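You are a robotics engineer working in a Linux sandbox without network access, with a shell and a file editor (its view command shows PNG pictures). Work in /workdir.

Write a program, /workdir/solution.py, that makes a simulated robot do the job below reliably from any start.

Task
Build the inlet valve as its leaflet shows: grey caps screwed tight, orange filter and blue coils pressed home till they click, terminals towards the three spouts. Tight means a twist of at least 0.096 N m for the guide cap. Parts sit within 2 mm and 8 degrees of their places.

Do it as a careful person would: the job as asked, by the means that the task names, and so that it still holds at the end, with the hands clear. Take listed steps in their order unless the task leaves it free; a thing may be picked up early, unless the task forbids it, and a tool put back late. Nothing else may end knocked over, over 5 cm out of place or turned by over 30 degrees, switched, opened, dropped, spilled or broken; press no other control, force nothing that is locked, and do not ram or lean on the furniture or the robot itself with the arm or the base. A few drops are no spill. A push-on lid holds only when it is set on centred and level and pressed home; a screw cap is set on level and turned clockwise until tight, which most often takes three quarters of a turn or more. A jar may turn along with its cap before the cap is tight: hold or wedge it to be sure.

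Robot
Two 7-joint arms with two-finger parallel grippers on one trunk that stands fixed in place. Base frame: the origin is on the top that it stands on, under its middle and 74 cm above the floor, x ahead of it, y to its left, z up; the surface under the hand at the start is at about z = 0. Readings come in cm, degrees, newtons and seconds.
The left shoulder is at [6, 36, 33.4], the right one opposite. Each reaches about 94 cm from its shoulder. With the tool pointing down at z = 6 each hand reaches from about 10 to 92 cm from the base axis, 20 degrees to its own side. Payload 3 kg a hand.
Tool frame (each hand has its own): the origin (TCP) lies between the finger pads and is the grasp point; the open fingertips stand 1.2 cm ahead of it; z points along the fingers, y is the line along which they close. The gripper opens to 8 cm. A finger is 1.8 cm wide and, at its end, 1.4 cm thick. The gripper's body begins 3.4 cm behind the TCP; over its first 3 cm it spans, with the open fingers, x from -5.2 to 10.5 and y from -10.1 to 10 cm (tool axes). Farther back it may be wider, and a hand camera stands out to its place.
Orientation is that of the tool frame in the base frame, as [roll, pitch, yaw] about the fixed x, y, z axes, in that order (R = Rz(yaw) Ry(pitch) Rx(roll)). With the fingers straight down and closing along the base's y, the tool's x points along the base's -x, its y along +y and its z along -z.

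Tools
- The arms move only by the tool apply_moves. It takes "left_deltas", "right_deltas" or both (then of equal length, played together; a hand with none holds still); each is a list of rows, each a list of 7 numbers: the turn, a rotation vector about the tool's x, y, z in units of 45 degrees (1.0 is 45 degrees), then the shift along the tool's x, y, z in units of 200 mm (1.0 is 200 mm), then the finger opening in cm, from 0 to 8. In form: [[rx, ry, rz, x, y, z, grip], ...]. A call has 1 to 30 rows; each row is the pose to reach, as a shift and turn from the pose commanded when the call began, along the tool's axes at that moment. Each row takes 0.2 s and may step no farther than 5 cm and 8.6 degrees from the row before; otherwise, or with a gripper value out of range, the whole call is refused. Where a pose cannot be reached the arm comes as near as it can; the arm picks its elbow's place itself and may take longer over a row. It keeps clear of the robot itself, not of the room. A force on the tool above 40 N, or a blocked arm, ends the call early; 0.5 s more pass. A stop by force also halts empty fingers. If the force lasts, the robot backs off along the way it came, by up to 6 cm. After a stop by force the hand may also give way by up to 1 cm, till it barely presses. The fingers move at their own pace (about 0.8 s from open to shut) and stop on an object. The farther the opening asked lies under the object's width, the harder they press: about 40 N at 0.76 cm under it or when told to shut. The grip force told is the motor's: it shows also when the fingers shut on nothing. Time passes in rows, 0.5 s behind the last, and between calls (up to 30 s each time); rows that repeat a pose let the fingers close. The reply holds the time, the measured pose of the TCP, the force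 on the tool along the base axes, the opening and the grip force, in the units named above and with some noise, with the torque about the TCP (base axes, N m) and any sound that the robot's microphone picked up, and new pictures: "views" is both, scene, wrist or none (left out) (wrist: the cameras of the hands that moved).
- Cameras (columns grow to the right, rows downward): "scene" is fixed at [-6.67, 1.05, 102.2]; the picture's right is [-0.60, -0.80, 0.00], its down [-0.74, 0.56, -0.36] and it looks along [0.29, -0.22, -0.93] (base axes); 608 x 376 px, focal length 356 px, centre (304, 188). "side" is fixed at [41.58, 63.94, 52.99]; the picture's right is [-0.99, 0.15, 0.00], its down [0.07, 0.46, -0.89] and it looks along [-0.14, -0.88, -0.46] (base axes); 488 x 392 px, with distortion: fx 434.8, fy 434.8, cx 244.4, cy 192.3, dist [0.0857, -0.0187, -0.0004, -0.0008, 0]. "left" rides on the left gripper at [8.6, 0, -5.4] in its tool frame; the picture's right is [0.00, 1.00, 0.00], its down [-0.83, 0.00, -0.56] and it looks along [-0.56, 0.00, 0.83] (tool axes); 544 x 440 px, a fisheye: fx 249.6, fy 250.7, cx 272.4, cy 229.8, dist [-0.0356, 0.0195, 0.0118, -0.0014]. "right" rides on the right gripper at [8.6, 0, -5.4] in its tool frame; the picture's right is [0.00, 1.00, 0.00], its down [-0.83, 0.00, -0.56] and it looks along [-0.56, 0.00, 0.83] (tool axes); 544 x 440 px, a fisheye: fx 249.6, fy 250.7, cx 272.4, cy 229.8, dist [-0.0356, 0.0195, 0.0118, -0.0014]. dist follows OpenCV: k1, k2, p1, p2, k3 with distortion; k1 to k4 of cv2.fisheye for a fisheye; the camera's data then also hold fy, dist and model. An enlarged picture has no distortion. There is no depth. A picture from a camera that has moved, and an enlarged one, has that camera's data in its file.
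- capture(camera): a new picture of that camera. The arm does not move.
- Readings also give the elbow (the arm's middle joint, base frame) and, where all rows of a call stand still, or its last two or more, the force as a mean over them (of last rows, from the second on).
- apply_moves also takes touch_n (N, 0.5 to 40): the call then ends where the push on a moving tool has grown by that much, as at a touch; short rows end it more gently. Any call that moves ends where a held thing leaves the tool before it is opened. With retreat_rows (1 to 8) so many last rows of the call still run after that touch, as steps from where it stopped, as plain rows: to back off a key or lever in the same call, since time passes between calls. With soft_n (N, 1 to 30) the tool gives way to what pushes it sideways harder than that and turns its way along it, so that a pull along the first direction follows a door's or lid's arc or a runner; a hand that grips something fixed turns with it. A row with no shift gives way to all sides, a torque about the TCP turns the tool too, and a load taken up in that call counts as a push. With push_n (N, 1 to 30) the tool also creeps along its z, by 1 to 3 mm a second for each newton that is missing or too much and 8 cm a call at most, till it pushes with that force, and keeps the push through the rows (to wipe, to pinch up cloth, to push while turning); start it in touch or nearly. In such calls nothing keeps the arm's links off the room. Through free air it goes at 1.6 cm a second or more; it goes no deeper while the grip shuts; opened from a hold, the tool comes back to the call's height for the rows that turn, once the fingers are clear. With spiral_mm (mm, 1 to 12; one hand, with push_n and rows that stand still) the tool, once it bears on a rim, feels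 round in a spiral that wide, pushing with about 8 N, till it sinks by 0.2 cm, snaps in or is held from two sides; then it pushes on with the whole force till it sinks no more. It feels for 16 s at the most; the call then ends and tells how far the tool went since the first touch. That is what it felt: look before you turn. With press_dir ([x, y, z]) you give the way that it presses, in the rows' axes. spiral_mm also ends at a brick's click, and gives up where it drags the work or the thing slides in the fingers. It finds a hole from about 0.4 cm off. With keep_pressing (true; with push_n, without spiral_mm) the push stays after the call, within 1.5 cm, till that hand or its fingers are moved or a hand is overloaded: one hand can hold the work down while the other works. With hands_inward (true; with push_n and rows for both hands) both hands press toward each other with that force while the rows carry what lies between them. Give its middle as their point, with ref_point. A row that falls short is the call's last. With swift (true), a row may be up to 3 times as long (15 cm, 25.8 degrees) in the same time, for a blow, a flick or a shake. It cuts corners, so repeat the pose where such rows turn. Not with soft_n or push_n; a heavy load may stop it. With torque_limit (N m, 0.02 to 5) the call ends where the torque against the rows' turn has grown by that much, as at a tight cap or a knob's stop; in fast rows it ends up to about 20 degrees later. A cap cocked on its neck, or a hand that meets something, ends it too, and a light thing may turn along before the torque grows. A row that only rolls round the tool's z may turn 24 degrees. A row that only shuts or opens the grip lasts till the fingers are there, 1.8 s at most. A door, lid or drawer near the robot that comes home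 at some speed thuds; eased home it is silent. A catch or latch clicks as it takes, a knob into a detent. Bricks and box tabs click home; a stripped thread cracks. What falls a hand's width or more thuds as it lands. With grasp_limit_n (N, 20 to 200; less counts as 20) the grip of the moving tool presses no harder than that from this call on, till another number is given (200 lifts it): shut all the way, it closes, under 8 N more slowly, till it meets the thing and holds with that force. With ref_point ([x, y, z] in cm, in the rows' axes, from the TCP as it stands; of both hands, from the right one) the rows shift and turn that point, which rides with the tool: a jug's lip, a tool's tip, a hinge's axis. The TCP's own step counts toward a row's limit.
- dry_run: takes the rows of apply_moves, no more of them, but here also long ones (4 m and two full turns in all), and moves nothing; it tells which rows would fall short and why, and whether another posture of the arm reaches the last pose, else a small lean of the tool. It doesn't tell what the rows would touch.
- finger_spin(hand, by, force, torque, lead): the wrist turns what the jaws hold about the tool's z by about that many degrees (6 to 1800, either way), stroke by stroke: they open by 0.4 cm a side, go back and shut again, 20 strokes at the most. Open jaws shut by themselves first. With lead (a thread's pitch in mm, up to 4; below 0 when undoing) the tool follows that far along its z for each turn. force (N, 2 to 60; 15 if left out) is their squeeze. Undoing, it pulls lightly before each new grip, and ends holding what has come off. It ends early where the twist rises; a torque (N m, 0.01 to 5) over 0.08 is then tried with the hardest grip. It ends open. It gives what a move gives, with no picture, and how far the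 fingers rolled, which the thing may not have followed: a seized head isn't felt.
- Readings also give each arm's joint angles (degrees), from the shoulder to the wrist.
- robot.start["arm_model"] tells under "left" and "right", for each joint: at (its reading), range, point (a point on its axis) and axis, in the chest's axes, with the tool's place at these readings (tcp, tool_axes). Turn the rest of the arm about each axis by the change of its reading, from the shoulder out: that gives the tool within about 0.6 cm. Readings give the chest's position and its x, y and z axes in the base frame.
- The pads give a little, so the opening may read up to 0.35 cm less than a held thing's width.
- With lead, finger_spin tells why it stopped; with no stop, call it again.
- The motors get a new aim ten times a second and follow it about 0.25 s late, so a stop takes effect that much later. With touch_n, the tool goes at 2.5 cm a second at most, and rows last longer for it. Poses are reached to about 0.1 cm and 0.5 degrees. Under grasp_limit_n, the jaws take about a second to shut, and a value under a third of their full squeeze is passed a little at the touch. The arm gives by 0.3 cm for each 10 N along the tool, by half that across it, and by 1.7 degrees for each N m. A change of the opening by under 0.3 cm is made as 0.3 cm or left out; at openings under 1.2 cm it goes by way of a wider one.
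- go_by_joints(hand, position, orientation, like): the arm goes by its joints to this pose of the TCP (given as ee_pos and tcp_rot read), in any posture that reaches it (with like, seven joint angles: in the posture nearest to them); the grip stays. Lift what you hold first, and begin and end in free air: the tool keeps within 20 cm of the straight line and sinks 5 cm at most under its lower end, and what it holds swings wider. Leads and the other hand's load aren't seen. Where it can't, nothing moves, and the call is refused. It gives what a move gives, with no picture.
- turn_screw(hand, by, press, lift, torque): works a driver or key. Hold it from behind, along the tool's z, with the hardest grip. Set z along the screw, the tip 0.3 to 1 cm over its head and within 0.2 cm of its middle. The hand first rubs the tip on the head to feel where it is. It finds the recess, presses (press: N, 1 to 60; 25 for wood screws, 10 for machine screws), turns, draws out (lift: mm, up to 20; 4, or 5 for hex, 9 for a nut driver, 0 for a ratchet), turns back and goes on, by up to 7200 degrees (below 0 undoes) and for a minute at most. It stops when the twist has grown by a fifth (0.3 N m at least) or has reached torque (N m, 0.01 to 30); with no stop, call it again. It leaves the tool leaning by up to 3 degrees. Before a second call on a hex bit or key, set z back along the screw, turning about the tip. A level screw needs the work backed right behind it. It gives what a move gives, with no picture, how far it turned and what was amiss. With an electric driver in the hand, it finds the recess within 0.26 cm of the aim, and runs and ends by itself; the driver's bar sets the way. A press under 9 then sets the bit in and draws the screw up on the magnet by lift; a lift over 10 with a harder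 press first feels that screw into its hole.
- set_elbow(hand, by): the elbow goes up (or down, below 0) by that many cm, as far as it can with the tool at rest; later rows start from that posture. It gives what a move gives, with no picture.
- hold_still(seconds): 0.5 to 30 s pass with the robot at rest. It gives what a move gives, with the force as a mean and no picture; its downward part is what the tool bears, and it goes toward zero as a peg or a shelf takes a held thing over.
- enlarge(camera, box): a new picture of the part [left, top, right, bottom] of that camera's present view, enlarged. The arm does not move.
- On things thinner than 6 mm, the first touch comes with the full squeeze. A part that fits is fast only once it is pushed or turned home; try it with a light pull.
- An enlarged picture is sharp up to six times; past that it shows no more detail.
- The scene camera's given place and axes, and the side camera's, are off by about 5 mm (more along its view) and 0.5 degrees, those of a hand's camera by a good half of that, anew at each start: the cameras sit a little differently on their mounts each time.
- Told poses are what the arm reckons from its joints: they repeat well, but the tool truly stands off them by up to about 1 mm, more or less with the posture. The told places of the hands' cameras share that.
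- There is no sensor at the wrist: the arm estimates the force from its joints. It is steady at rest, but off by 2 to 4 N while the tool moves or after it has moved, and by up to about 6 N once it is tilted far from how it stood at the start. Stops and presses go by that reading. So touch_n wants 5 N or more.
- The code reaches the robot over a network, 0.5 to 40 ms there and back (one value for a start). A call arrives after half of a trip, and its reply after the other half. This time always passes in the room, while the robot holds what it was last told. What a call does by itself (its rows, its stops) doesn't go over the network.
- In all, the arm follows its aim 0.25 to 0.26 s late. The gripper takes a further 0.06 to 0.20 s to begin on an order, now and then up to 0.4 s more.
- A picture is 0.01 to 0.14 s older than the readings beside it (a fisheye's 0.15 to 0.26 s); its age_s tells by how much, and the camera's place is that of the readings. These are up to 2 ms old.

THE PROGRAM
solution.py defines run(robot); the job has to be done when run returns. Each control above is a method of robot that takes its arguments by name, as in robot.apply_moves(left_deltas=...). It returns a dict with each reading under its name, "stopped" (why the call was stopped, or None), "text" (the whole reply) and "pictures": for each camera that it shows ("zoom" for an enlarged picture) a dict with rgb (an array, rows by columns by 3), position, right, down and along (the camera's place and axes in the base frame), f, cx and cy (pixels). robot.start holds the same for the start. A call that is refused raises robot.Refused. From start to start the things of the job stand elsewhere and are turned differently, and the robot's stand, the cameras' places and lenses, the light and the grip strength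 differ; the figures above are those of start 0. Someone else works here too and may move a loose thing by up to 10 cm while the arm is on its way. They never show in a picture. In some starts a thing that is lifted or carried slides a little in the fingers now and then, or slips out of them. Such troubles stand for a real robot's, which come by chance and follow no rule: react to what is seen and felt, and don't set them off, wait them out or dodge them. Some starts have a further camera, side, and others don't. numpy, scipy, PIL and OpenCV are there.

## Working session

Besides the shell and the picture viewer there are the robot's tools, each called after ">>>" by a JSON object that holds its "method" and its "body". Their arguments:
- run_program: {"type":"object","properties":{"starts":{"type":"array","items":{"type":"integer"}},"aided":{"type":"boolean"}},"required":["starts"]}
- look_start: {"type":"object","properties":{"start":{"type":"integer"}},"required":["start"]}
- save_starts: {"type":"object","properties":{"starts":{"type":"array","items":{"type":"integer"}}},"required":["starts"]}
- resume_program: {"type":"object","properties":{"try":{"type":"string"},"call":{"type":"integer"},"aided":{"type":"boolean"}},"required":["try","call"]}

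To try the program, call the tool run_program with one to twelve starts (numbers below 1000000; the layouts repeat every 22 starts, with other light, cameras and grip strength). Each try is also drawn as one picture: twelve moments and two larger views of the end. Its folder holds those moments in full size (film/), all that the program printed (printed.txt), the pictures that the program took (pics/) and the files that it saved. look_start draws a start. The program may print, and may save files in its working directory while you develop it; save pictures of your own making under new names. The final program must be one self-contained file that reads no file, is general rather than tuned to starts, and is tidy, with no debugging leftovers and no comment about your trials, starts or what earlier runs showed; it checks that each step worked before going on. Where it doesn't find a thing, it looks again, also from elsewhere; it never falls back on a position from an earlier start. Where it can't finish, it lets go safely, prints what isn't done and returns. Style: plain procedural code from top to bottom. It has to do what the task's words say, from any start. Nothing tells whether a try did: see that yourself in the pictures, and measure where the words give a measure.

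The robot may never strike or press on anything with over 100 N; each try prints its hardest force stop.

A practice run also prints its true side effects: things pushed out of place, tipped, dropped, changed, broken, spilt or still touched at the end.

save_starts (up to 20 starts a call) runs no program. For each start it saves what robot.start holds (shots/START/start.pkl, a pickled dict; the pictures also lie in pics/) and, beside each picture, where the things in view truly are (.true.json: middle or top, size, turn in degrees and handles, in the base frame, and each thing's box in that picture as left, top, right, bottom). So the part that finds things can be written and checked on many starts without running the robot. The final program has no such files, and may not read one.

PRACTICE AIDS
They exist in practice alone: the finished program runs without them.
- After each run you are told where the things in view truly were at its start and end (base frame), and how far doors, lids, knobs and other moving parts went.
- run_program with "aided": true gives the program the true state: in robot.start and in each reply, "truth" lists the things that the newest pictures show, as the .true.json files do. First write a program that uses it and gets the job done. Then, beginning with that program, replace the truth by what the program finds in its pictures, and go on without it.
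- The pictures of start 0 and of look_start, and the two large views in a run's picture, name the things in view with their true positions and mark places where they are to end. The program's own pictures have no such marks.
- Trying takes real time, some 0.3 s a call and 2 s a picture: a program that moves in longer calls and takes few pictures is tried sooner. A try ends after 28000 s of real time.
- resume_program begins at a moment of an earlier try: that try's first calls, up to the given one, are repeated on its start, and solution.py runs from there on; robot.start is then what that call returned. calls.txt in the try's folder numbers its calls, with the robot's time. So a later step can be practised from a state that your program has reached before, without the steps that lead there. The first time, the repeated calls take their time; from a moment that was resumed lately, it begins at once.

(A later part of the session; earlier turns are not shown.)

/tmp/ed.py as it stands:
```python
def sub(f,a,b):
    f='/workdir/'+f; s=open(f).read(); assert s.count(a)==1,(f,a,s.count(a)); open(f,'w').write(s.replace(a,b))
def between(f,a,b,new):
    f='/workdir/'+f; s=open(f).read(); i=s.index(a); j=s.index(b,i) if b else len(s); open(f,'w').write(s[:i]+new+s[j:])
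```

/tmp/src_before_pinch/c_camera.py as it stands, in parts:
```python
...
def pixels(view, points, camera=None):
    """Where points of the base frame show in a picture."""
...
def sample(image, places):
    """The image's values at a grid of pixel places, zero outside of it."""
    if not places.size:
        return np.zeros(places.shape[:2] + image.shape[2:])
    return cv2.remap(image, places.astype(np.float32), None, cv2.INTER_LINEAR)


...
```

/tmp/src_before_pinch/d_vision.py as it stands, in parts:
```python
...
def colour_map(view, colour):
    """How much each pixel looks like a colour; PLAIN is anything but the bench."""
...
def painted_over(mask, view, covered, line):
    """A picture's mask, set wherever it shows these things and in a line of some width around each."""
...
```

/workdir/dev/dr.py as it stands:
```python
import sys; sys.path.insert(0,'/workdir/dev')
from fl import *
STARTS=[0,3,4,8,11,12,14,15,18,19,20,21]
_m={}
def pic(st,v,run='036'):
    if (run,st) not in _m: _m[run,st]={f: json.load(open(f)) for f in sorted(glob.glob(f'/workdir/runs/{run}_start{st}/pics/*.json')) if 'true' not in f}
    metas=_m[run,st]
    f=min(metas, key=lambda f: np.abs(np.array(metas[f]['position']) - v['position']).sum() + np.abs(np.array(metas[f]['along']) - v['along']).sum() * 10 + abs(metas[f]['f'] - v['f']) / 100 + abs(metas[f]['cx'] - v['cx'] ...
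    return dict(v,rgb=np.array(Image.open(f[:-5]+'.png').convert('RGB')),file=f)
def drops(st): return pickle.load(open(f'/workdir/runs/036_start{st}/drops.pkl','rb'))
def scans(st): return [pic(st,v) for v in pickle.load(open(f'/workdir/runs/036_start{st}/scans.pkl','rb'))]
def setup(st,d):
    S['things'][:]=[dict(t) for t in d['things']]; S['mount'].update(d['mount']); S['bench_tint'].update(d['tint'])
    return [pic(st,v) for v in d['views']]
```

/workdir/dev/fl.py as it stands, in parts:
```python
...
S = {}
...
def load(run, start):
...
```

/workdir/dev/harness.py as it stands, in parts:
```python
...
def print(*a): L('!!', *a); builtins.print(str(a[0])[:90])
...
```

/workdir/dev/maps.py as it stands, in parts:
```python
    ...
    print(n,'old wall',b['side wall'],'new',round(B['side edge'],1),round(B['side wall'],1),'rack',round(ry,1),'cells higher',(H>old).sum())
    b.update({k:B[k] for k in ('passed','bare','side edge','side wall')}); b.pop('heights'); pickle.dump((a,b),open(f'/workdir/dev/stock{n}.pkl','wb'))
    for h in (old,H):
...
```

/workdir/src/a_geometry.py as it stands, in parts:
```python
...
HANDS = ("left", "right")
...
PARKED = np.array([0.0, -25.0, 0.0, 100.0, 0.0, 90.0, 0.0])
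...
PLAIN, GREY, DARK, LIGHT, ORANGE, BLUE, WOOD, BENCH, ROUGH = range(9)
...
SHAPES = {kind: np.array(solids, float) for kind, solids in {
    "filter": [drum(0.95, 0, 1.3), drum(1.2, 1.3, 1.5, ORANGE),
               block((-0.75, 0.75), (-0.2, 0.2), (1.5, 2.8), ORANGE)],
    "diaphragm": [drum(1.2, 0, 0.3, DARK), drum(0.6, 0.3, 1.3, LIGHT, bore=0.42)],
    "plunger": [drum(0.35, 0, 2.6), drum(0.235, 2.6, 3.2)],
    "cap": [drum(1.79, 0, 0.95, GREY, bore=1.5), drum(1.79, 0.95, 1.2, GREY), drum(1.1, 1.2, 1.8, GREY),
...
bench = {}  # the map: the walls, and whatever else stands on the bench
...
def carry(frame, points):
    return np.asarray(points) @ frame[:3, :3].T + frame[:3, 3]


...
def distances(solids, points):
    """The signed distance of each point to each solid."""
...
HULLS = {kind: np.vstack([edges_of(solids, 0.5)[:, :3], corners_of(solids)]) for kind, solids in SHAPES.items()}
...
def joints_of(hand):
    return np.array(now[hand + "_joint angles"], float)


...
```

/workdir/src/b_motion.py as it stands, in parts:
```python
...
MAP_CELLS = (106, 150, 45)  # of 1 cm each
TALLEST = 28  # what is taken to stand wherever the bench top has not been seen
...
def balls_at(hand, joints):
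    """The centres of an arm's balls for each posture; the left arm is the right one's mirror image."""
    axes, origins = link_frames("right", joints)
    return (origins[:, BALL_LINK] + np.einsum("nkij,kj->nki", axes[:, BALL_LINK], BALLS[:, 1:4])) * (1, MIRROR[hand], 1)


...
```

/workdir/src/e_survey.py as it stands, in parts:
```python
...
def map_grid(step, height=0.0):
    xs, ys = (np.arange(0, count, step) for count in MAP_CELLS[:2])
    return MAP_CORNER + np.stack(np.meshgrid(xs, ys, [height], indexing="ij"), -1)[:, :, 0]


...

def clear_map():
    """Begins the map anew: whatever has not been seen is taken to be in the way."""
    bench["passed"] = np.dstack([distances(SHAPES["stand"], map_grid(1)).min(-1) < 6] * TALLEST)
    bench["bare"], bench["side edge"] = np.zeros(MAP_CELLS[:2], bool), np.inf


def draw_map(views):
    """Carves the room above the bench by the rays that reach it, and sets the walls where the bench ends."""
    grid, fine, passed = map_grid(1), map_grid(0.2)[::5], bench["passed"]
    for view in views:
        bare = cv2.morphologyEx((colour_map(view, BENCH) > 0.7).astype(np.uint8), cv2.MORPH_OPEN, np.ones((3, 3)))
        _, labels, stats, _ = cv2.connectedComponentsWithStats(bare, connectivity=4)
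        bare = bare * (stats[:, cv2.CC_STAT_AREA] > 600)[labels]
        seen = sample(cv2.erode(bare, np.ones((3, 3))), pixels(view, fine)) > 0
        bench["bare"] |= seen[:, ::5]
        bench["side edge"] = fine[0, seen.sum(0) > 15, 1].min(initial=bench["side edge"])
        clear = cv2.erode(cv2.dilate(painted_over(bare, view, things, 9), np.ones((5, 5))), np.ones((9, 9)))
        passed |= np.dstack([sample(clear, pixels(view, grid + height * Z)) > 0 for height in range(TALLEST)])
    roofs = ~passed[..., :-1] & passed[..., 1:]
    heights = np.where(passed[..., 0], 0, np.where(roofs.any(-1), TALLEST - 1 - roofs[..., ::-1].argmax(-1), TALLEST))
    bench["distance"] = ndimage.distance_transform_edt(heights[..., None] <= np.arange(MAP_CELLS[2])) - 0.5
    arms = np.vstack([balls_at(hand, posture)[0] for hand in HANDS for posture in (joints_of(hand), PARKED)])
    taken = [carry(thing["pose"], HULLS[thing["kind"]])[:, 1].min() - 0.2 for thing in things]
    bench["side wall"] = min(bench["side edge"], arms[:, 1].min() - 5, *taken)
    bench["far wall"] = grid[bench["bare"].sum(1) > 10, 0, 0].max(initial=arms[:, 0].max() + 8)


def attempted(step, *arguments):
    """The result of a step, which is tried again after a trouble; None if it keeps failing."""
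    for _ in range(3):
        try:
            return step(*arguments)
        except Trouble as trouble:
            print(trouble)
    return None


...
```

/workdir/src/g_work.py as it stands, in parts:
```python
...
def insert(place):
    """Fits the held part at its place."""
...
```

View /workdir/v/a.png

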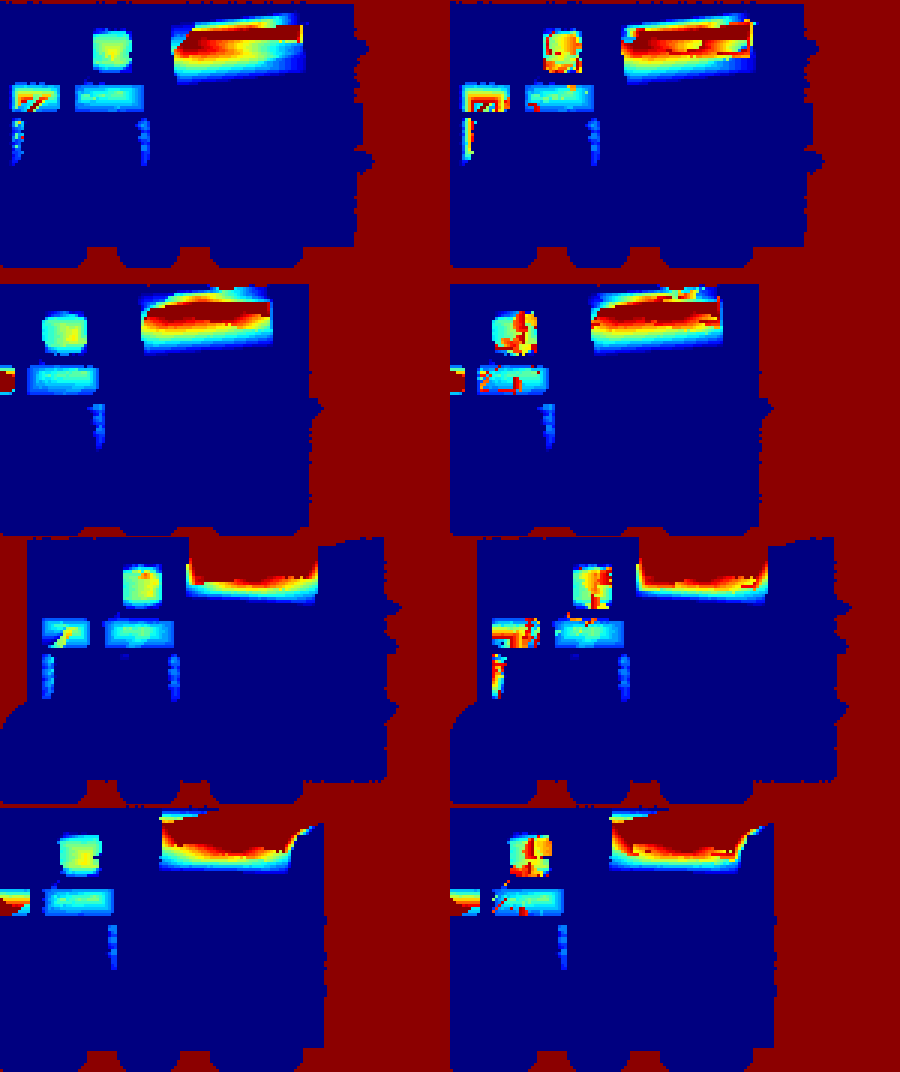

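```bash
cd /workdir; python - <<'E'
exec(open('/workdir/dev/ed.py').read())
between('src/e_survey.py','def clear_map():','def attempted','''def clear_map():
    """Begins the map anew: whatever has not been seen is taken to be in the way."""
    bench["heights"] = np.where(distances(SHAPES["stand"], map_grid(1)).min(-1) < 6, 0, TALLEST)
    bench["bare"], bench["side edge"] = np.zeros(MAP_CELLS[:2], bool), np.inf


def draw_map(views):
    """Carves the room above the bench by the rays that reach it, and sets the walls where the bench ends."""
    grid, fine, heights = map_grid(1), map_grid(0.2)[::5], bench["heights"]
    for view in views:
        bare = cv2.morphologyEx((colour_map(view, BENCH) > 0.7).astype(np.uint8), cv2.MORPH_OPEN, np.ones((3, 3)))
        _, labels, stats, _ = cv2.connectedComponentsWithStats(bare, connectivity=4)
        bare = bare * (stats[:, cv2.CC_STAT_AREA] > 600)[labels]
        seen = sample(cv2.erode(bare, np.ones((3, 3))), pixels(view, fine)) > 0
        bench["bare"] |= seen[:, ::5]
        bench["side edge"] = fine[0, seen.sum(0) > 15, 1].min(initial=bench["side edge"])
        passed = cv2.erode(cv2.dilate(painted_over(bare, view, things, 9), np.ones((5, 5))), np.ones((9, 9)))
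        for height in range(TALLEST):
            heights[(sample(passed, pixels(view, grid + height * Z)) > 0) & (heights > height)] = height
    # Rays also pass under the sides of a slanted board, so each thing is taken to be as tall there as further in.
    inside = heights * (grid[..., 1] > bench["side edge"] + 4)
    heights = np.maximum(heights, ndimage.maximum_filter1d(inside, 17) * (inside > 1))
    bench["distance"] = ndimage.distance_transform_edt(heights[..., None] <= np.arange(MAP_CELLS[2])) - 0.5
    arms = np.vstack([balls_at(hand, posture)[0] for hand in HANDS for posture in (joints_of(hand), PARKED)])
    taken = [carry(thing["pose"], HULLS[thing["kind"]])[:, 1].min() - 0.2 for thing in things]
    bench["side wall"] = min(bench["side edge"], arms[:, 1].min() - 5, *taken)
    bench["far wall"] = grid[bench["bare"].sum(1) > 10, 0, 0].max(initial=arms[:, 0].max() + 8)


''')
sub('dev/maps.py',"('passed','bare','side edge','side wall')}); b.pop('heights');","('heights','bare','side edge','side wall')});")
E
python dev/maps.py 5 0 1 2 3 4 6 7 8 9 10 11 12 13 14 15 16 17 18 19 20 21 > /dev/null; cat > /tmp/q.py <<'E'
import sys; sys.path.insert(0,'/workdir/dev')
from dr import *
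for n in map(int,sys.argv[1:]):
    run='038' if n in STARTS else '035'
    a,b=pickle.load(open(f'/workdir/runs/{run}_start{n}/stock.pkl','rb')); S['things'][:]=a; S['mount'].update(b['mount']); S['bench_tint'].update(b['tint'])
    for h in S['HANDS']: S['now'][h+'_joint angles']=S['PARKED']
    W=[pic(n,v,run) for v in b['views']]; out=[]
    for w in W:
        S['clear_map'](); S['draw_map']([w]); out.append(f"{w['hand'][0]}({w['position'][0]:.0f},{w['position'][1]:.0f}) {S['bench']['side edge']:.1f}")
    if n in (3,19,4): print(n,out)
    S['things'][:]=[t for t in a if t['kind']=='valve']; S['mount'].update(left=np.eye(4),right=np.eye(4))
    ms=S['likely_matches']('rack',W); seen=[]; o=[]
    for s,f,v in ms:
        if s>.55 and all(np.linalg.norm(f[:2,3]-k)>3 for k in seen):
            seen.append(f[:2,3]); t=dict(kind='rack',pose=f); sh=S['fit']([v],t,S['ON_BENCH'],widths=(.3,.2,.1)); o.append(f'{s:.2f}/{sh:.2f}({f[0,3]:.0f},{f[1,3]:.0f})')
    print(n,*o[:4],flush=True)
E
export OMP_NUM_THREADS=1; (python /tmp/q.py 0 1 2 3 4 5 6 7 8 9 10 > /tmp/h1.txt 2>&1 & python /tmp/q.py 11 12 13 14 15 16 17 18 19 20 21 > /tmp/h2.txt 2>&1; wait); cat /tmp/h1.txt /tmp/h2.txt
```

```text
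0 0.90/0.91(24,4) 0.78/0.53(34,51) 0.75/0.50(35,48) 0.74/0.47(20,17)
1 0.95/0.90(29,-21) 0.85/0.60(40,23) 0.78/0.62(44,28) 0.77/0.67(39,29)
2 0.94/0.96(29,-1) 0.82/0.69(39,47) 0.81/0.46(25,12) 0.77/0.57(44,45)
3 ['l(34,10) -70.4', 'l(29,-14) -69.4', 'r(34,-38) -69.0', 'r(29,-54) -69.0', 'r(63,-48) -68.8', 'r(63,-18) -68.6', 'r(63,12) -68.2', 'l(34,39) -68.2']
3 0.96/0.93(29,-11) 0.79/0.61(39,36) 0.78/0.68(26,1) 0.78/0.36(45,40)
4 ['l(34,10) -58.4', 'l(29,-14) -58.8', 'r(34,-38) -59.0', 'r(29,-42) -59.0', 'r(62,-44) -58.8', 'r(63,-18) -58.4', 'r(63,12) -57.6', 'l(34,39) -56.6']
4 0.94/0.89(29,-1) 0.79/0.63(39,47) 0.78/0.39(45,47) 0.75/0.47(26,13)
5 0.96/0.89(29,-11) 0.80/0.75(25,2) 0.79/0.68(39,37) 0.78/0.35(45,35)
6 0.94/0.90(29,-16) 0.79/0.44(26,-2) 0.78/0.42(40,27) 0.78/0.35(45,34)
7 0.96/0.90(29,-22) 0.80/0.67(38,29) 0.78/0.65(44,26) 0.78/0.43(25,-8)
8 0.97/0.92(29,-21) 0.80/0.61(40,27) 0.78/0.42(25,-7) 0.78/0.68(44,26)
9 0.81/0.90(30,-1) 0.78/0.62(39,46) 0.76/0.44(40,42) 0.74/0.40(25,12)
10 0.97/0.92(29,-21) 0.80/0.68(39,29) 0.79/0.68(44,26) 0.79/0.47(25,-8)
11 0.97/0.90(30,-1) 0.79/0.64(39,47) 0.77/0.54(44,46) 0.76/0.56(40,42)
12 0.95/0.94(29,-1) 0.81/0.65(39,45) 0.80/0.69(26,11) 0.77/0.52(44,45)
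13 0.94/0.87(29,-2) 0.80/0.41(25,12) 0.80/0.66(38,46) 0.79/0.55(44,46)
14 0.94/0.95(29,-1) 0.81/0.69(39,46) 0.79/0.57(44,46) 0.79/0.39(25,13)
15 0.97/0.96(29,-21) 0.80/0.66(39,28) 0.79/0.63(44,26) 0.79/0.40(25,-8)
16 0.97/0.97(29,-21) 0.79/0.68(44,26) 0.79/0.66(40,29) 0.78/0.58(44,34)
17 0.92/0.95(24,4) 0.78/0.83(70,11) 0.77/0.54(34,52) 0.77/0.77(70,-45)
18 0.95/0.96(29,-1) 0.81/0.66(39,46) 0.81/0.46(26,14) 0.79/0.54(44,45)
19 ['r(34,10) -55.8', 'r(29,-14) -57.8', 'r(34,-38) inf', 'r(29,-41) 12.4', 'r(61,-43) inf', 'r(63,-18) -57.2', 'r(63,12) -56.0', 'l(34,39) -56.8']
19 0.85/0.86(29,-1) 0.78/0.67(39,46) 0.71/0.53(44,47) 0.67/0.74(25,11)
20 0.96/0.94(29,-1) 0.80/0.66(39,47) 0.77/0.71(26,12) 0.76/0.55(76,35)
21 0.93/0.95(24,4) 0.80/0.83(71,14) 0.80/0.41(40,52) 0.78/0.78(71,42)
```

View /workdir/v/a.png

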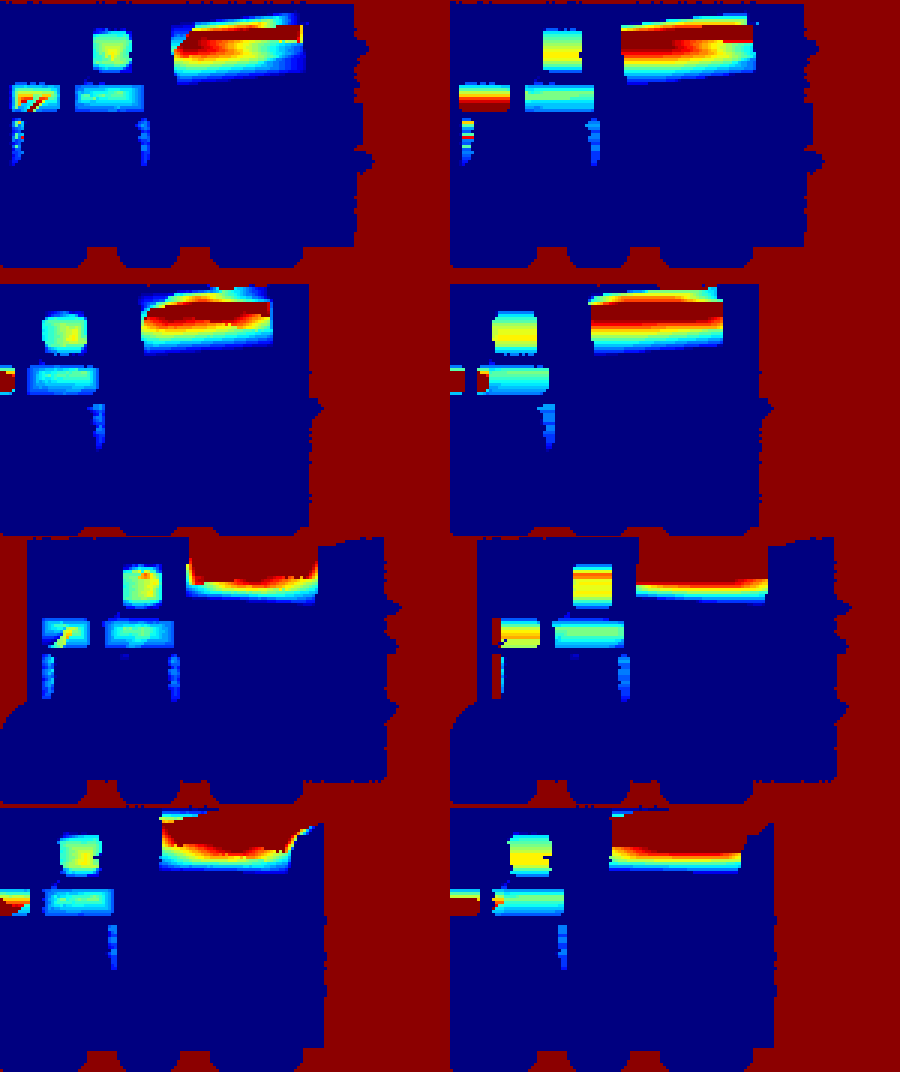

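```bash
cd /workdir; ls; wc -l src/*.py; cat src/g_work.py
```

```text
c1.py
dev
e.py
ev.sh
ev2.sh
ev3.sh
kin.py
lg.sh
m1.py
m2.py
m3.py
m4.py
m5.py
meas.py
mk.sh
mont.py
pics
rs.sh
runs
shots
show.sh
solution.py
sph.py
src
start0
t1.py
t2.py
t3.py
t4.py
t5.py
t6.py
t7.py
t8.py
t9.py
tools.py
v
xlib.py
  334 src/a_geometry.py
  364 src/b_motion.py
   57 src/c_camera.py
  283 src/d_vision.py
  171 src/e_survey.py
  311 src/f_plan.py
  110 src/f_seek.py
  402 src/g_work.py
 2032 total


# ---------------------------------------------------------------- taking a part and setting it down

NEARBY = [(0, 0)] + [(0.3, yaw) for yaw in range(0, 360, 90)]


def look_at(hand, part):
    """Finds a loose part again from close by; one that is gone is forgotten."""
    kind, place = part["kind"], middle(part)
    view = close_view(hand, place, RADII[kind] + 2)
    if part.get("propped"):
        score, part["pose"] = 1.0, best_fit(view, part, [turn(Z, yaw)[:3, 0] * far for far, yaw in NEARBY], ON_BENCH)[1]
    else:
        score, part["pose"] = search(view, kind, place, 1.5)
    share = fit([view], part, ON_BENCH if tilt_of(part) < 1 else (0.3, 0.3, 0.1, 4, 4, 8))
    if score < 0.5 or share < 0.4:
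        forget(part)
        bench["last seen"] = place
        raise Trouble(f"a {kind} is no longer where it was")


def grips_part(hand, width):
    return 0.3 * width < now[hand + "_opening"] < width + 0.4 and now[hand + "_gripper_force"] > 1


def go_in(act):
    """Takes the hand along an act's way to the pose over its goal."""
    unfinished.append(act["goal"])
    travel(act["hand"], act["posture"])
    for frame in act["way"][1:-1]:
        move(act["hand"], frame)


def withdraw(hand, height, back=Z):
    """Takes the hand back and up to a height, gently at first."""
    move(hand, pose(2 * back) @ tool(hand), pace=1.0, touch_n=15)
    if tool(hand)[2, 3] < height - 0.5:
        move(hand, pose(back * (height - tool(hand)[2, 3]) / back[2]) @ tool(hand))


def way_back(act):
    """The shift from an act's goal to the pose before it."""
    return act["way"][-2][:3, 3] - act["goal"][:3, 3]


def go_out(act):
    """Takes the hand back along the way by which it came."""
    withdraw(act["hand"], act["way"][-2][2, 3], unit(way_back(act)))
    for frame in act["way"][-3::-1]:
        move(act["hand"], frame)
    unfinished.pop()


def take(plan):
    """Goes to a part, looks at it and lifts it, unless it turns out to need another plan."""
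    hand, part = plan["hand"], plan["part"]
    set_opening(hand, plan["opening"])
    go_in(plan)
    look_at(hand, part)
    grasp = grasp_of(part, plan["hold"], *plan["manner"])
    if (grasp is None or norm(spin_of(inv(plan["goal"]) @ grasp["goal"])) > 20
            or angle_between(grasp["inside"][:3, 2], plan["inside"][:3, 2]) > 20 or add_room(grasp) == np.inf):
        return
    goal = grasp["goal"]
    if grasp["opening"] != plan["opening"]:
        set_opening(hand, grasp["opening"])
    move(hand, pose(way_back(plan)) @ goal)
    lower(hand, pose(3 * unit(way_back(plan))) @ goal)
    lower(hand, goal)
    set_opening(hand, 0.0, grasp_limit_n=20 if part["kind"] == "diaphragm" else 200)
    fits = plan["fits"] and grasp["fits"]
    if not fits and grasp["width"] + 0.3 < now[hand + "_opening"] < grasp["askew"] + 0.2:
        grasp.update(width=now[hand + "_opening"], inside=inv(goal) @ part["pose"])
    if not grips_part(hand, grasp["width"]):
        set_opening(hand, grasp["opening"])
        raise Trouble(f"the fingers did not close on the {part['kind']}")
    missed = (inv(tool(hand)) @ goal)[:3, 3] * (1, 0, 1)
    held.update(hand=hand, kind=part["kind"], width=grasp["width"], inside=pose(missed) @ grasp["inside"],
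                fits=fits, misses=0, moves=part.get("moves", 0) + 1)
    forget(part)
    go_out(plan)
    look_at_held()


def check_grip():
    hand, kind = held["hand"], held["kind"]
    if not grips_part(hand, held["width"]):
        bench["last seen"] = tool(hand)[:3, 3]
        held.clear()
        raise Trouble(f"the {kind} has left the fingers")


def look_at_held():
    """Sees whether the part is still in the fingers, and whether it has slid in them."""
    let_settle()
    check_grip()
    hand, kind = held["hand"], held["kind"]
    frame = tool(hand)
    squashed = frame @ np.diag([1, now[hand + "_opening"] / held["width"] if kind == "diaphragm" else 1, 1, 1])
    part = dict(kind=kind, pose=squashed @ held["inside"])
    view = close_view(hand, middle(part), RADII[kind] + 0.8)
    across = unit(np.cross(frame[:3, 1], middle(part) - camera_of(view)[:3, 3]))
    share, seen = best_fit(view, part, [across * slide for slide in (0, 0.25, -0.25, 0.5, -0.5)],
                           (0.12, 0.03, 0.12, 0.5, 3, 0.5), axes=frame[:3, :3])
    seen = inv(squashed) @ seen
    slide = (carry(seen, MIDDLES[kind]) - carry(held["inside"], MIDDLES[kind])) * (1, 0, 1)
    swivel = spin_of(seen @ inv(held["inside"]))[1]
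    if share > 0.4 and (abs(dot(frame[:3, :3] @ slide, across)) > 0.13 or abs(swivel) > 3):
        centre = pose(carry(held["inside"], MIDDLES[kind]))
        held["inside"] = pose(slide) @ centre @ turn(Y, swivel) @ inv(centre) @ held["inside"]


def ease_off(hand):
    """Takes back most of the push with which the hand bears on something; a pull would undo a catch."""
    push = now[hand + "_force"][2]
    if push > 10:
        back = steps_between(tool(hand), raised(tool(hand), 0.03 * (push - 7)), 0.3, 8)
        command("apply_moves", **rows_for(hand, back))


def let_go():
    """Opens the fingers, and returns the part's kind and pose."""
    hand = held["hand"]
    part = dict(kind=held["kind"], pose=tool(hand) @ held["inside"])
    ease_off(hand)
    set_opening(hand, held["width"] + RELEASE)
    held.clear()
    return part


def set_down():
    """Stands the held part on a free spot of the bench."""
    act = plan_put_down()
    if act is None:
        raise Trouble(f"there is no room to set the {held['kind']} down")
    hand, goal = act["hand"], act["goal"]
    go_in(act)
    lower(hand, raised(goal, 2))
    look_at_held()
    glide(hand, raised(goal, -min(0.3, lowest_point(goal, held["width"]) - 0.05)), pace=0.15, touch_n=6)
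    check_grip()
    width, moves = held["width"], held["moves"]
    part = let_go()
    things.append(dict(settled(part["kind"], part["pose"]), moves=moves))
    set_opening(hand, min(8.0, max(width + 2, 2 * HALVES[part["kind"]][1] + 1)))
    move(hand, tool(hand) @ pose(-2 * Z), pace=1.0)
    go_out(act)


# ---------------------------------------------------------------- fitting a part

TWIST = 0.15  # in N m, at which a cap is taken to be tight; 0.096 is asked for
PITCH = 2  # of a cap's thread, in mm
LEAST_TURN, MOST_TURN = 270, 1080  # that a cap takes till it is tight


def check_fitted(hand, part):
    """Looks whether a fitted part is in the pose that it should have; one that has snapped in is surely there."""
    kind, home, centre = part["kind"], part["pose"], middle(part)
    view = close_view(hand, centre, RADII[kind] + 1)
    share = fit([view], part, (0.08, 0.08, 0.3, 4, 4, 4), widths=(0.25, 0.15, 0.1, 0.06, 0.04, 0.03))
    off, sight = middle(part) - centre, unit(centre - camera_of(view)[:3, 3])
    if share < (0.55 if kind == "diaphragm" else 0.4) and not FITS[kind]["push"]:
        forget(part)
        raise Trouble(f"a {kind} is not at its place")
    if share > 0.55 and (norm(off - 0.6 * dot(off, sight) * sight) > 0.3 or norm(spin_of(inv(home) @ part["pose"])) > 7):
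        del part["place"]
        raise Trouble(f"a {kind} does not sit right")
    part["pose"] = home


def seen_shift(hand, place):
    """How far from its reckoned position a place of the valve is seen to be; what belongs under it is checked."""
    kind, x, y = place
    under = part_at(({"plunger": "diaphragm", "cap": "plunger", "coil": "cap"}.get(kind), x, y))
    if kind in ("plunger", "cap") and not part_at(place):
        check_fitted(hand, under)
    guide = under if kind in ("plunger", "coil") else all_of("valve")[0]
    reckoned, target = guide["pose"], home_of(place)[:3, 3]
    share = fit([close_view(hand, target, 2.8)], guide, (0.15, 0.15, 0.05, 0.1, 0.1, 0.1))
    shift, guide["pose"] = carry(guide["pose"] @ inv(reckoned), target) - target, reckoned
    if share < 0.3:
        raise Trouble(f"the place for the {kind} does not look as it should")
    return pose(shift)


def snapped():
    """Whether a catch was heard to take, and not to let go again."""
    sounds = " ".join(heard)
    return max(sounds.rfind("snap"), sounds.rfind("click")) > sounds.rfind("pop")


def press_home(hand, goal, kind):
    """Lowers the held part till it touches, feels for the hole if it is on the rim, pushes, and tells if it is in."""
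    entry, rest, push = (FITS[kind][name] for name in ("entry", "rest", "push"))

    def left():
        return tool(hand)[2, 3] - goal[2, 3] - rest

    lower(hand, raised(goal, entry + 0.6))
    heard.clear()
    glide(hand, raised(goal, -0.3), pace=0.12, touch_n=6)
    check_grip()
    for width in (3, 5):
        if left() > 0.22 and not snapped():
            stand(hand, 3, push_n=10, spiral_mm=width)
    if left() > 0.22 or not push:
        return left() <= 0.22
    for force in (push, 30):
        if not snapped():
            stand(hand, 8, push_n=force)
    return snapped()


def stroke(hand, cap, way, start):
    """Gives a cap a part of a turn, clockwise if way is 1, and tells whether its twist has stopped the fingers."""
    reply = command("finger_spin", hand=hand, by=way * STROKE, force=60, torque=TWIST, lead=way * PITCH)
    cap["turned"] += way * abs(reply["fingers rolled"])
    stopped, posture = reply["stopped"] or "", joints_of(hand)
    set_opening(hand, max(now[hand + "_opening"], 1.8))
    move(hand, start)
    if "passed its limit" in stopped or "blocked" in stopped:
        refused[hand].append(posture)
        raise Trouble("the arm can't turn the cap in this posture")
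    return "torque" in stopped or "too hard" in stopped


def tighten(hand, cap):
    """Turns a cap till it is tight, or till the arm needs another posture. One that jams at once is undone."""
    start = tool(hand)
    while not cap["tight"] and cap["turned"] < MOST_TURN:
        cap["tight"] = stroke(hand, cap, 1, start)
        joints = joints_of(hand)
        if leeway(joints) < 5 or not glided(hand, joints[None], start, start @ turn(Z, STROKE + 20))[1][0]:
            break
    if cap["tight"] and cap["turned"] < LEAST_TURN:
        for _ in range(LEAST_TURN // STROKE + 1):
            stroke(hand, cap, -1, start)
        del cap["place"]
        raise Trouble("the cap jams on its thread")
    if not cap["tight"] and cap["turned"] >= MOST_TURN:
        del cap["place"]
        raise Trouble("the cap turns and does not get tight")


def return_to(cap):
    """Takes the fingers to a cap that is on its thread but not tight, and goes on turning it."""
    hand, grip = usable[0], grasp_of(cap, 0, 0)
    act = plan_fitting(hand, grip, cap["place"], [thing for thing in things if thing is not cap])
    if act is None:
        raise Trouble("there is no way to get at a cap")
    set_opening(hand, grip["width"] + 1.4)
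    travel(hand, act["posture"])
    goal = seen_shift(hand, cap["place"]) @ act["goal"]
    move(hand, act["way"][1])
    lower(hand, raised(goal, 3))
    lower(hand, raised(goal, 0.2))
    tighten(hand, cap)
    withdraw(hand, act["way"][1][2, 3])


def insert(place):
    """Fits the held part at its place."""
    hand, kind = held["hand"], held["kind"]
    act = plan_fitting(hand, held, place, things)
    if act is None or held["misses"] > 1:
        held["fits"] = False
        return
    travel(hand, act["posture"])
    home, over = seen_shift(hand, place) @ act["home"], act["way"][1]
    move(hand, over)
    held["misses"] += 1
    lower(hand, raised(home @ inv(held["inside"]), FITS[kind]["entry"] + 1.2))
    look_at_held()
    if not press_home(hand, home @ inv(held["inside"]), kind):
        raise Trouble(f"the {kind} does not go in")
    if not FITS[kind]["push"]:
        check_grip()
    let_go()
    part = dict(kind=kind, pose=home, propped=True, place=place, turned=0, tight=kind != "cap")
    things.append(part)
    if kind == "cap":
        tighten(hand, part)
    withdraw(hand, over[2, 3])
    if FITS[kind]["push"] and not snapped():
        del part["place"]
        raise Trouble(f"the {kind} has come loose again")
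    if kind != "cap":
        check_fitted(hand, part)
    part["pose"] = home_of(place) @ turn(Z, spin_of(inv(home_of(place)) @ home)[2])


# ---------------------------------------------------------------- the job

MOST_STEPS, MOST_TROUBLES, MOST_SECONDS = 150, 25, 5000


def endangered_parts():
    """The parts that the growing valve would put out of reach."""
    parts = [part for kind in FITS for part in loose(kind) if not part.get("safe")]
    for part in parts:
        part["safe"] = bool(when_due(part["kind"], plan_fetch, [part]))
    return [part for part in parts if not part["safe"]]


def plan_to_free(parts):
    """A grasp of one of these parts to set it out anew, or else of a part that is in the way of one."""
    around = [part for kind in FITS for part in loose(kind) if any(0 < norm(middle(part) - middle(one)) < 12 for one in parts)]
    return plan_fetch(parts) or plan_fetch(parts, ways_to_take=stretched_grasps) or plan_fetch(around)


def next_step(place):
    """Does the next thing that is needed to fill a place."""
    slack_caps = [cap for cap in all_of("cap") if "place" in cap and not cap["tight"]]
    if slack_caps:
        return_to(slack_caps[0])
        return
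    if held:
        if held["fits"] and held["kind"] == place[0]:
            insert(place)
        else:
            set_down()
        return
    for kind in FITS:
        if len(all_of(kind)) < COUNTS[kind] and (kind not in given_up or kind == place[0] and not loose(kind)):
            look_for(kind)
    due = [part for part in loose(place[0]) if middle(part)[2] > 3.5] or loose(place[0])
    plan = place == PLACES[0] and plan_to_free(endangered_parts()) or plan_direct(due, place) or plan_to_free(due)
    if plan is None:
        for part in due:
            forget(part)
        raise Trouble(f"there is no way to take a {place[0]}")
    take(plan)


def recover():
    """After a trouble: notes a part that has left the fingers, lets go of one that is fast, and lifts the hands."""
    command("hold_still", seconds=1)
    if held and not grips_part(held["hand"], held["width"]):
        bench["last seen"] = tool(held["hand"])[:3, 3]
        held.clear()
    for hand in HANDS:
        for _ in range(2):
            if tool(hand)[2, 3] < HOVERS[-1] - 1:
                stopped = glide(hand, raised(tool(hand), HOVERS[-1] - tool(hand)[2, 3]), pace=1.0, touch_n=15)["stopped"]
                if stopped and held.get("hand") == hand:
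                    part = let_go()
                    things.append(dict(part, propped=True))


def worked(step, *arguments):
    """Does a step and tells whether it went without trouble."""
    try:
        step(*arguments)
    except Trouble as trouble:
        print(trouble)
        attempted(recover)
        return False
    return True


def build():
    """Fills one place after another."""
    troubles = 0
    for _ in range(MOST_STEPS):
        if next_place() and troubles < MOST_TROUBLES and now["time_s"] < MOST_SECONDS:
            troubles += not worked(next_step, next_place())


def leave_here():
    """Lowers the held part till it rests on whatever is under it, and lets go."""
    hand = held["hand"]
    glide(hand, raised(tool(hand), 0.2 - lowest_point(tool(hand), held["width"])), pace=1.0, touch_n=6)
    let_go()
    withdraw(hand, HOVER)


def clear_hands():
    """Puts down what is still held and parks the arms."""
    for step in (set_down, set_down, leave_here):
        if held:
            worked(step)
    for hand in usable:
        attempted(swing, hand, PARKED)


def run(given_robot):
    global robot
    robot = given_robot
    now.update(robot.start, settled=True)
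    for hand in HANDS:
        asked[hand], mount[hand] = 8.0, np.eye(4)
        lenses[hand] = view_of(robot.start["pictures"][hand], hand)
    for hand in HANDS:
        attempted(rise, hand, 38)
    if worked(take_stock) and worked(choose_builder):
        build()
    clear_hands()
    missing = [place[0] for place in PLACES if not part_at(place)]
    missing += ["tightening a cap" for cap in all_of("cap") if "place" in cap and not cap["tight"]]
    print("Not done: " + ", ".join(missing) if missing else "The valve is built.")
```

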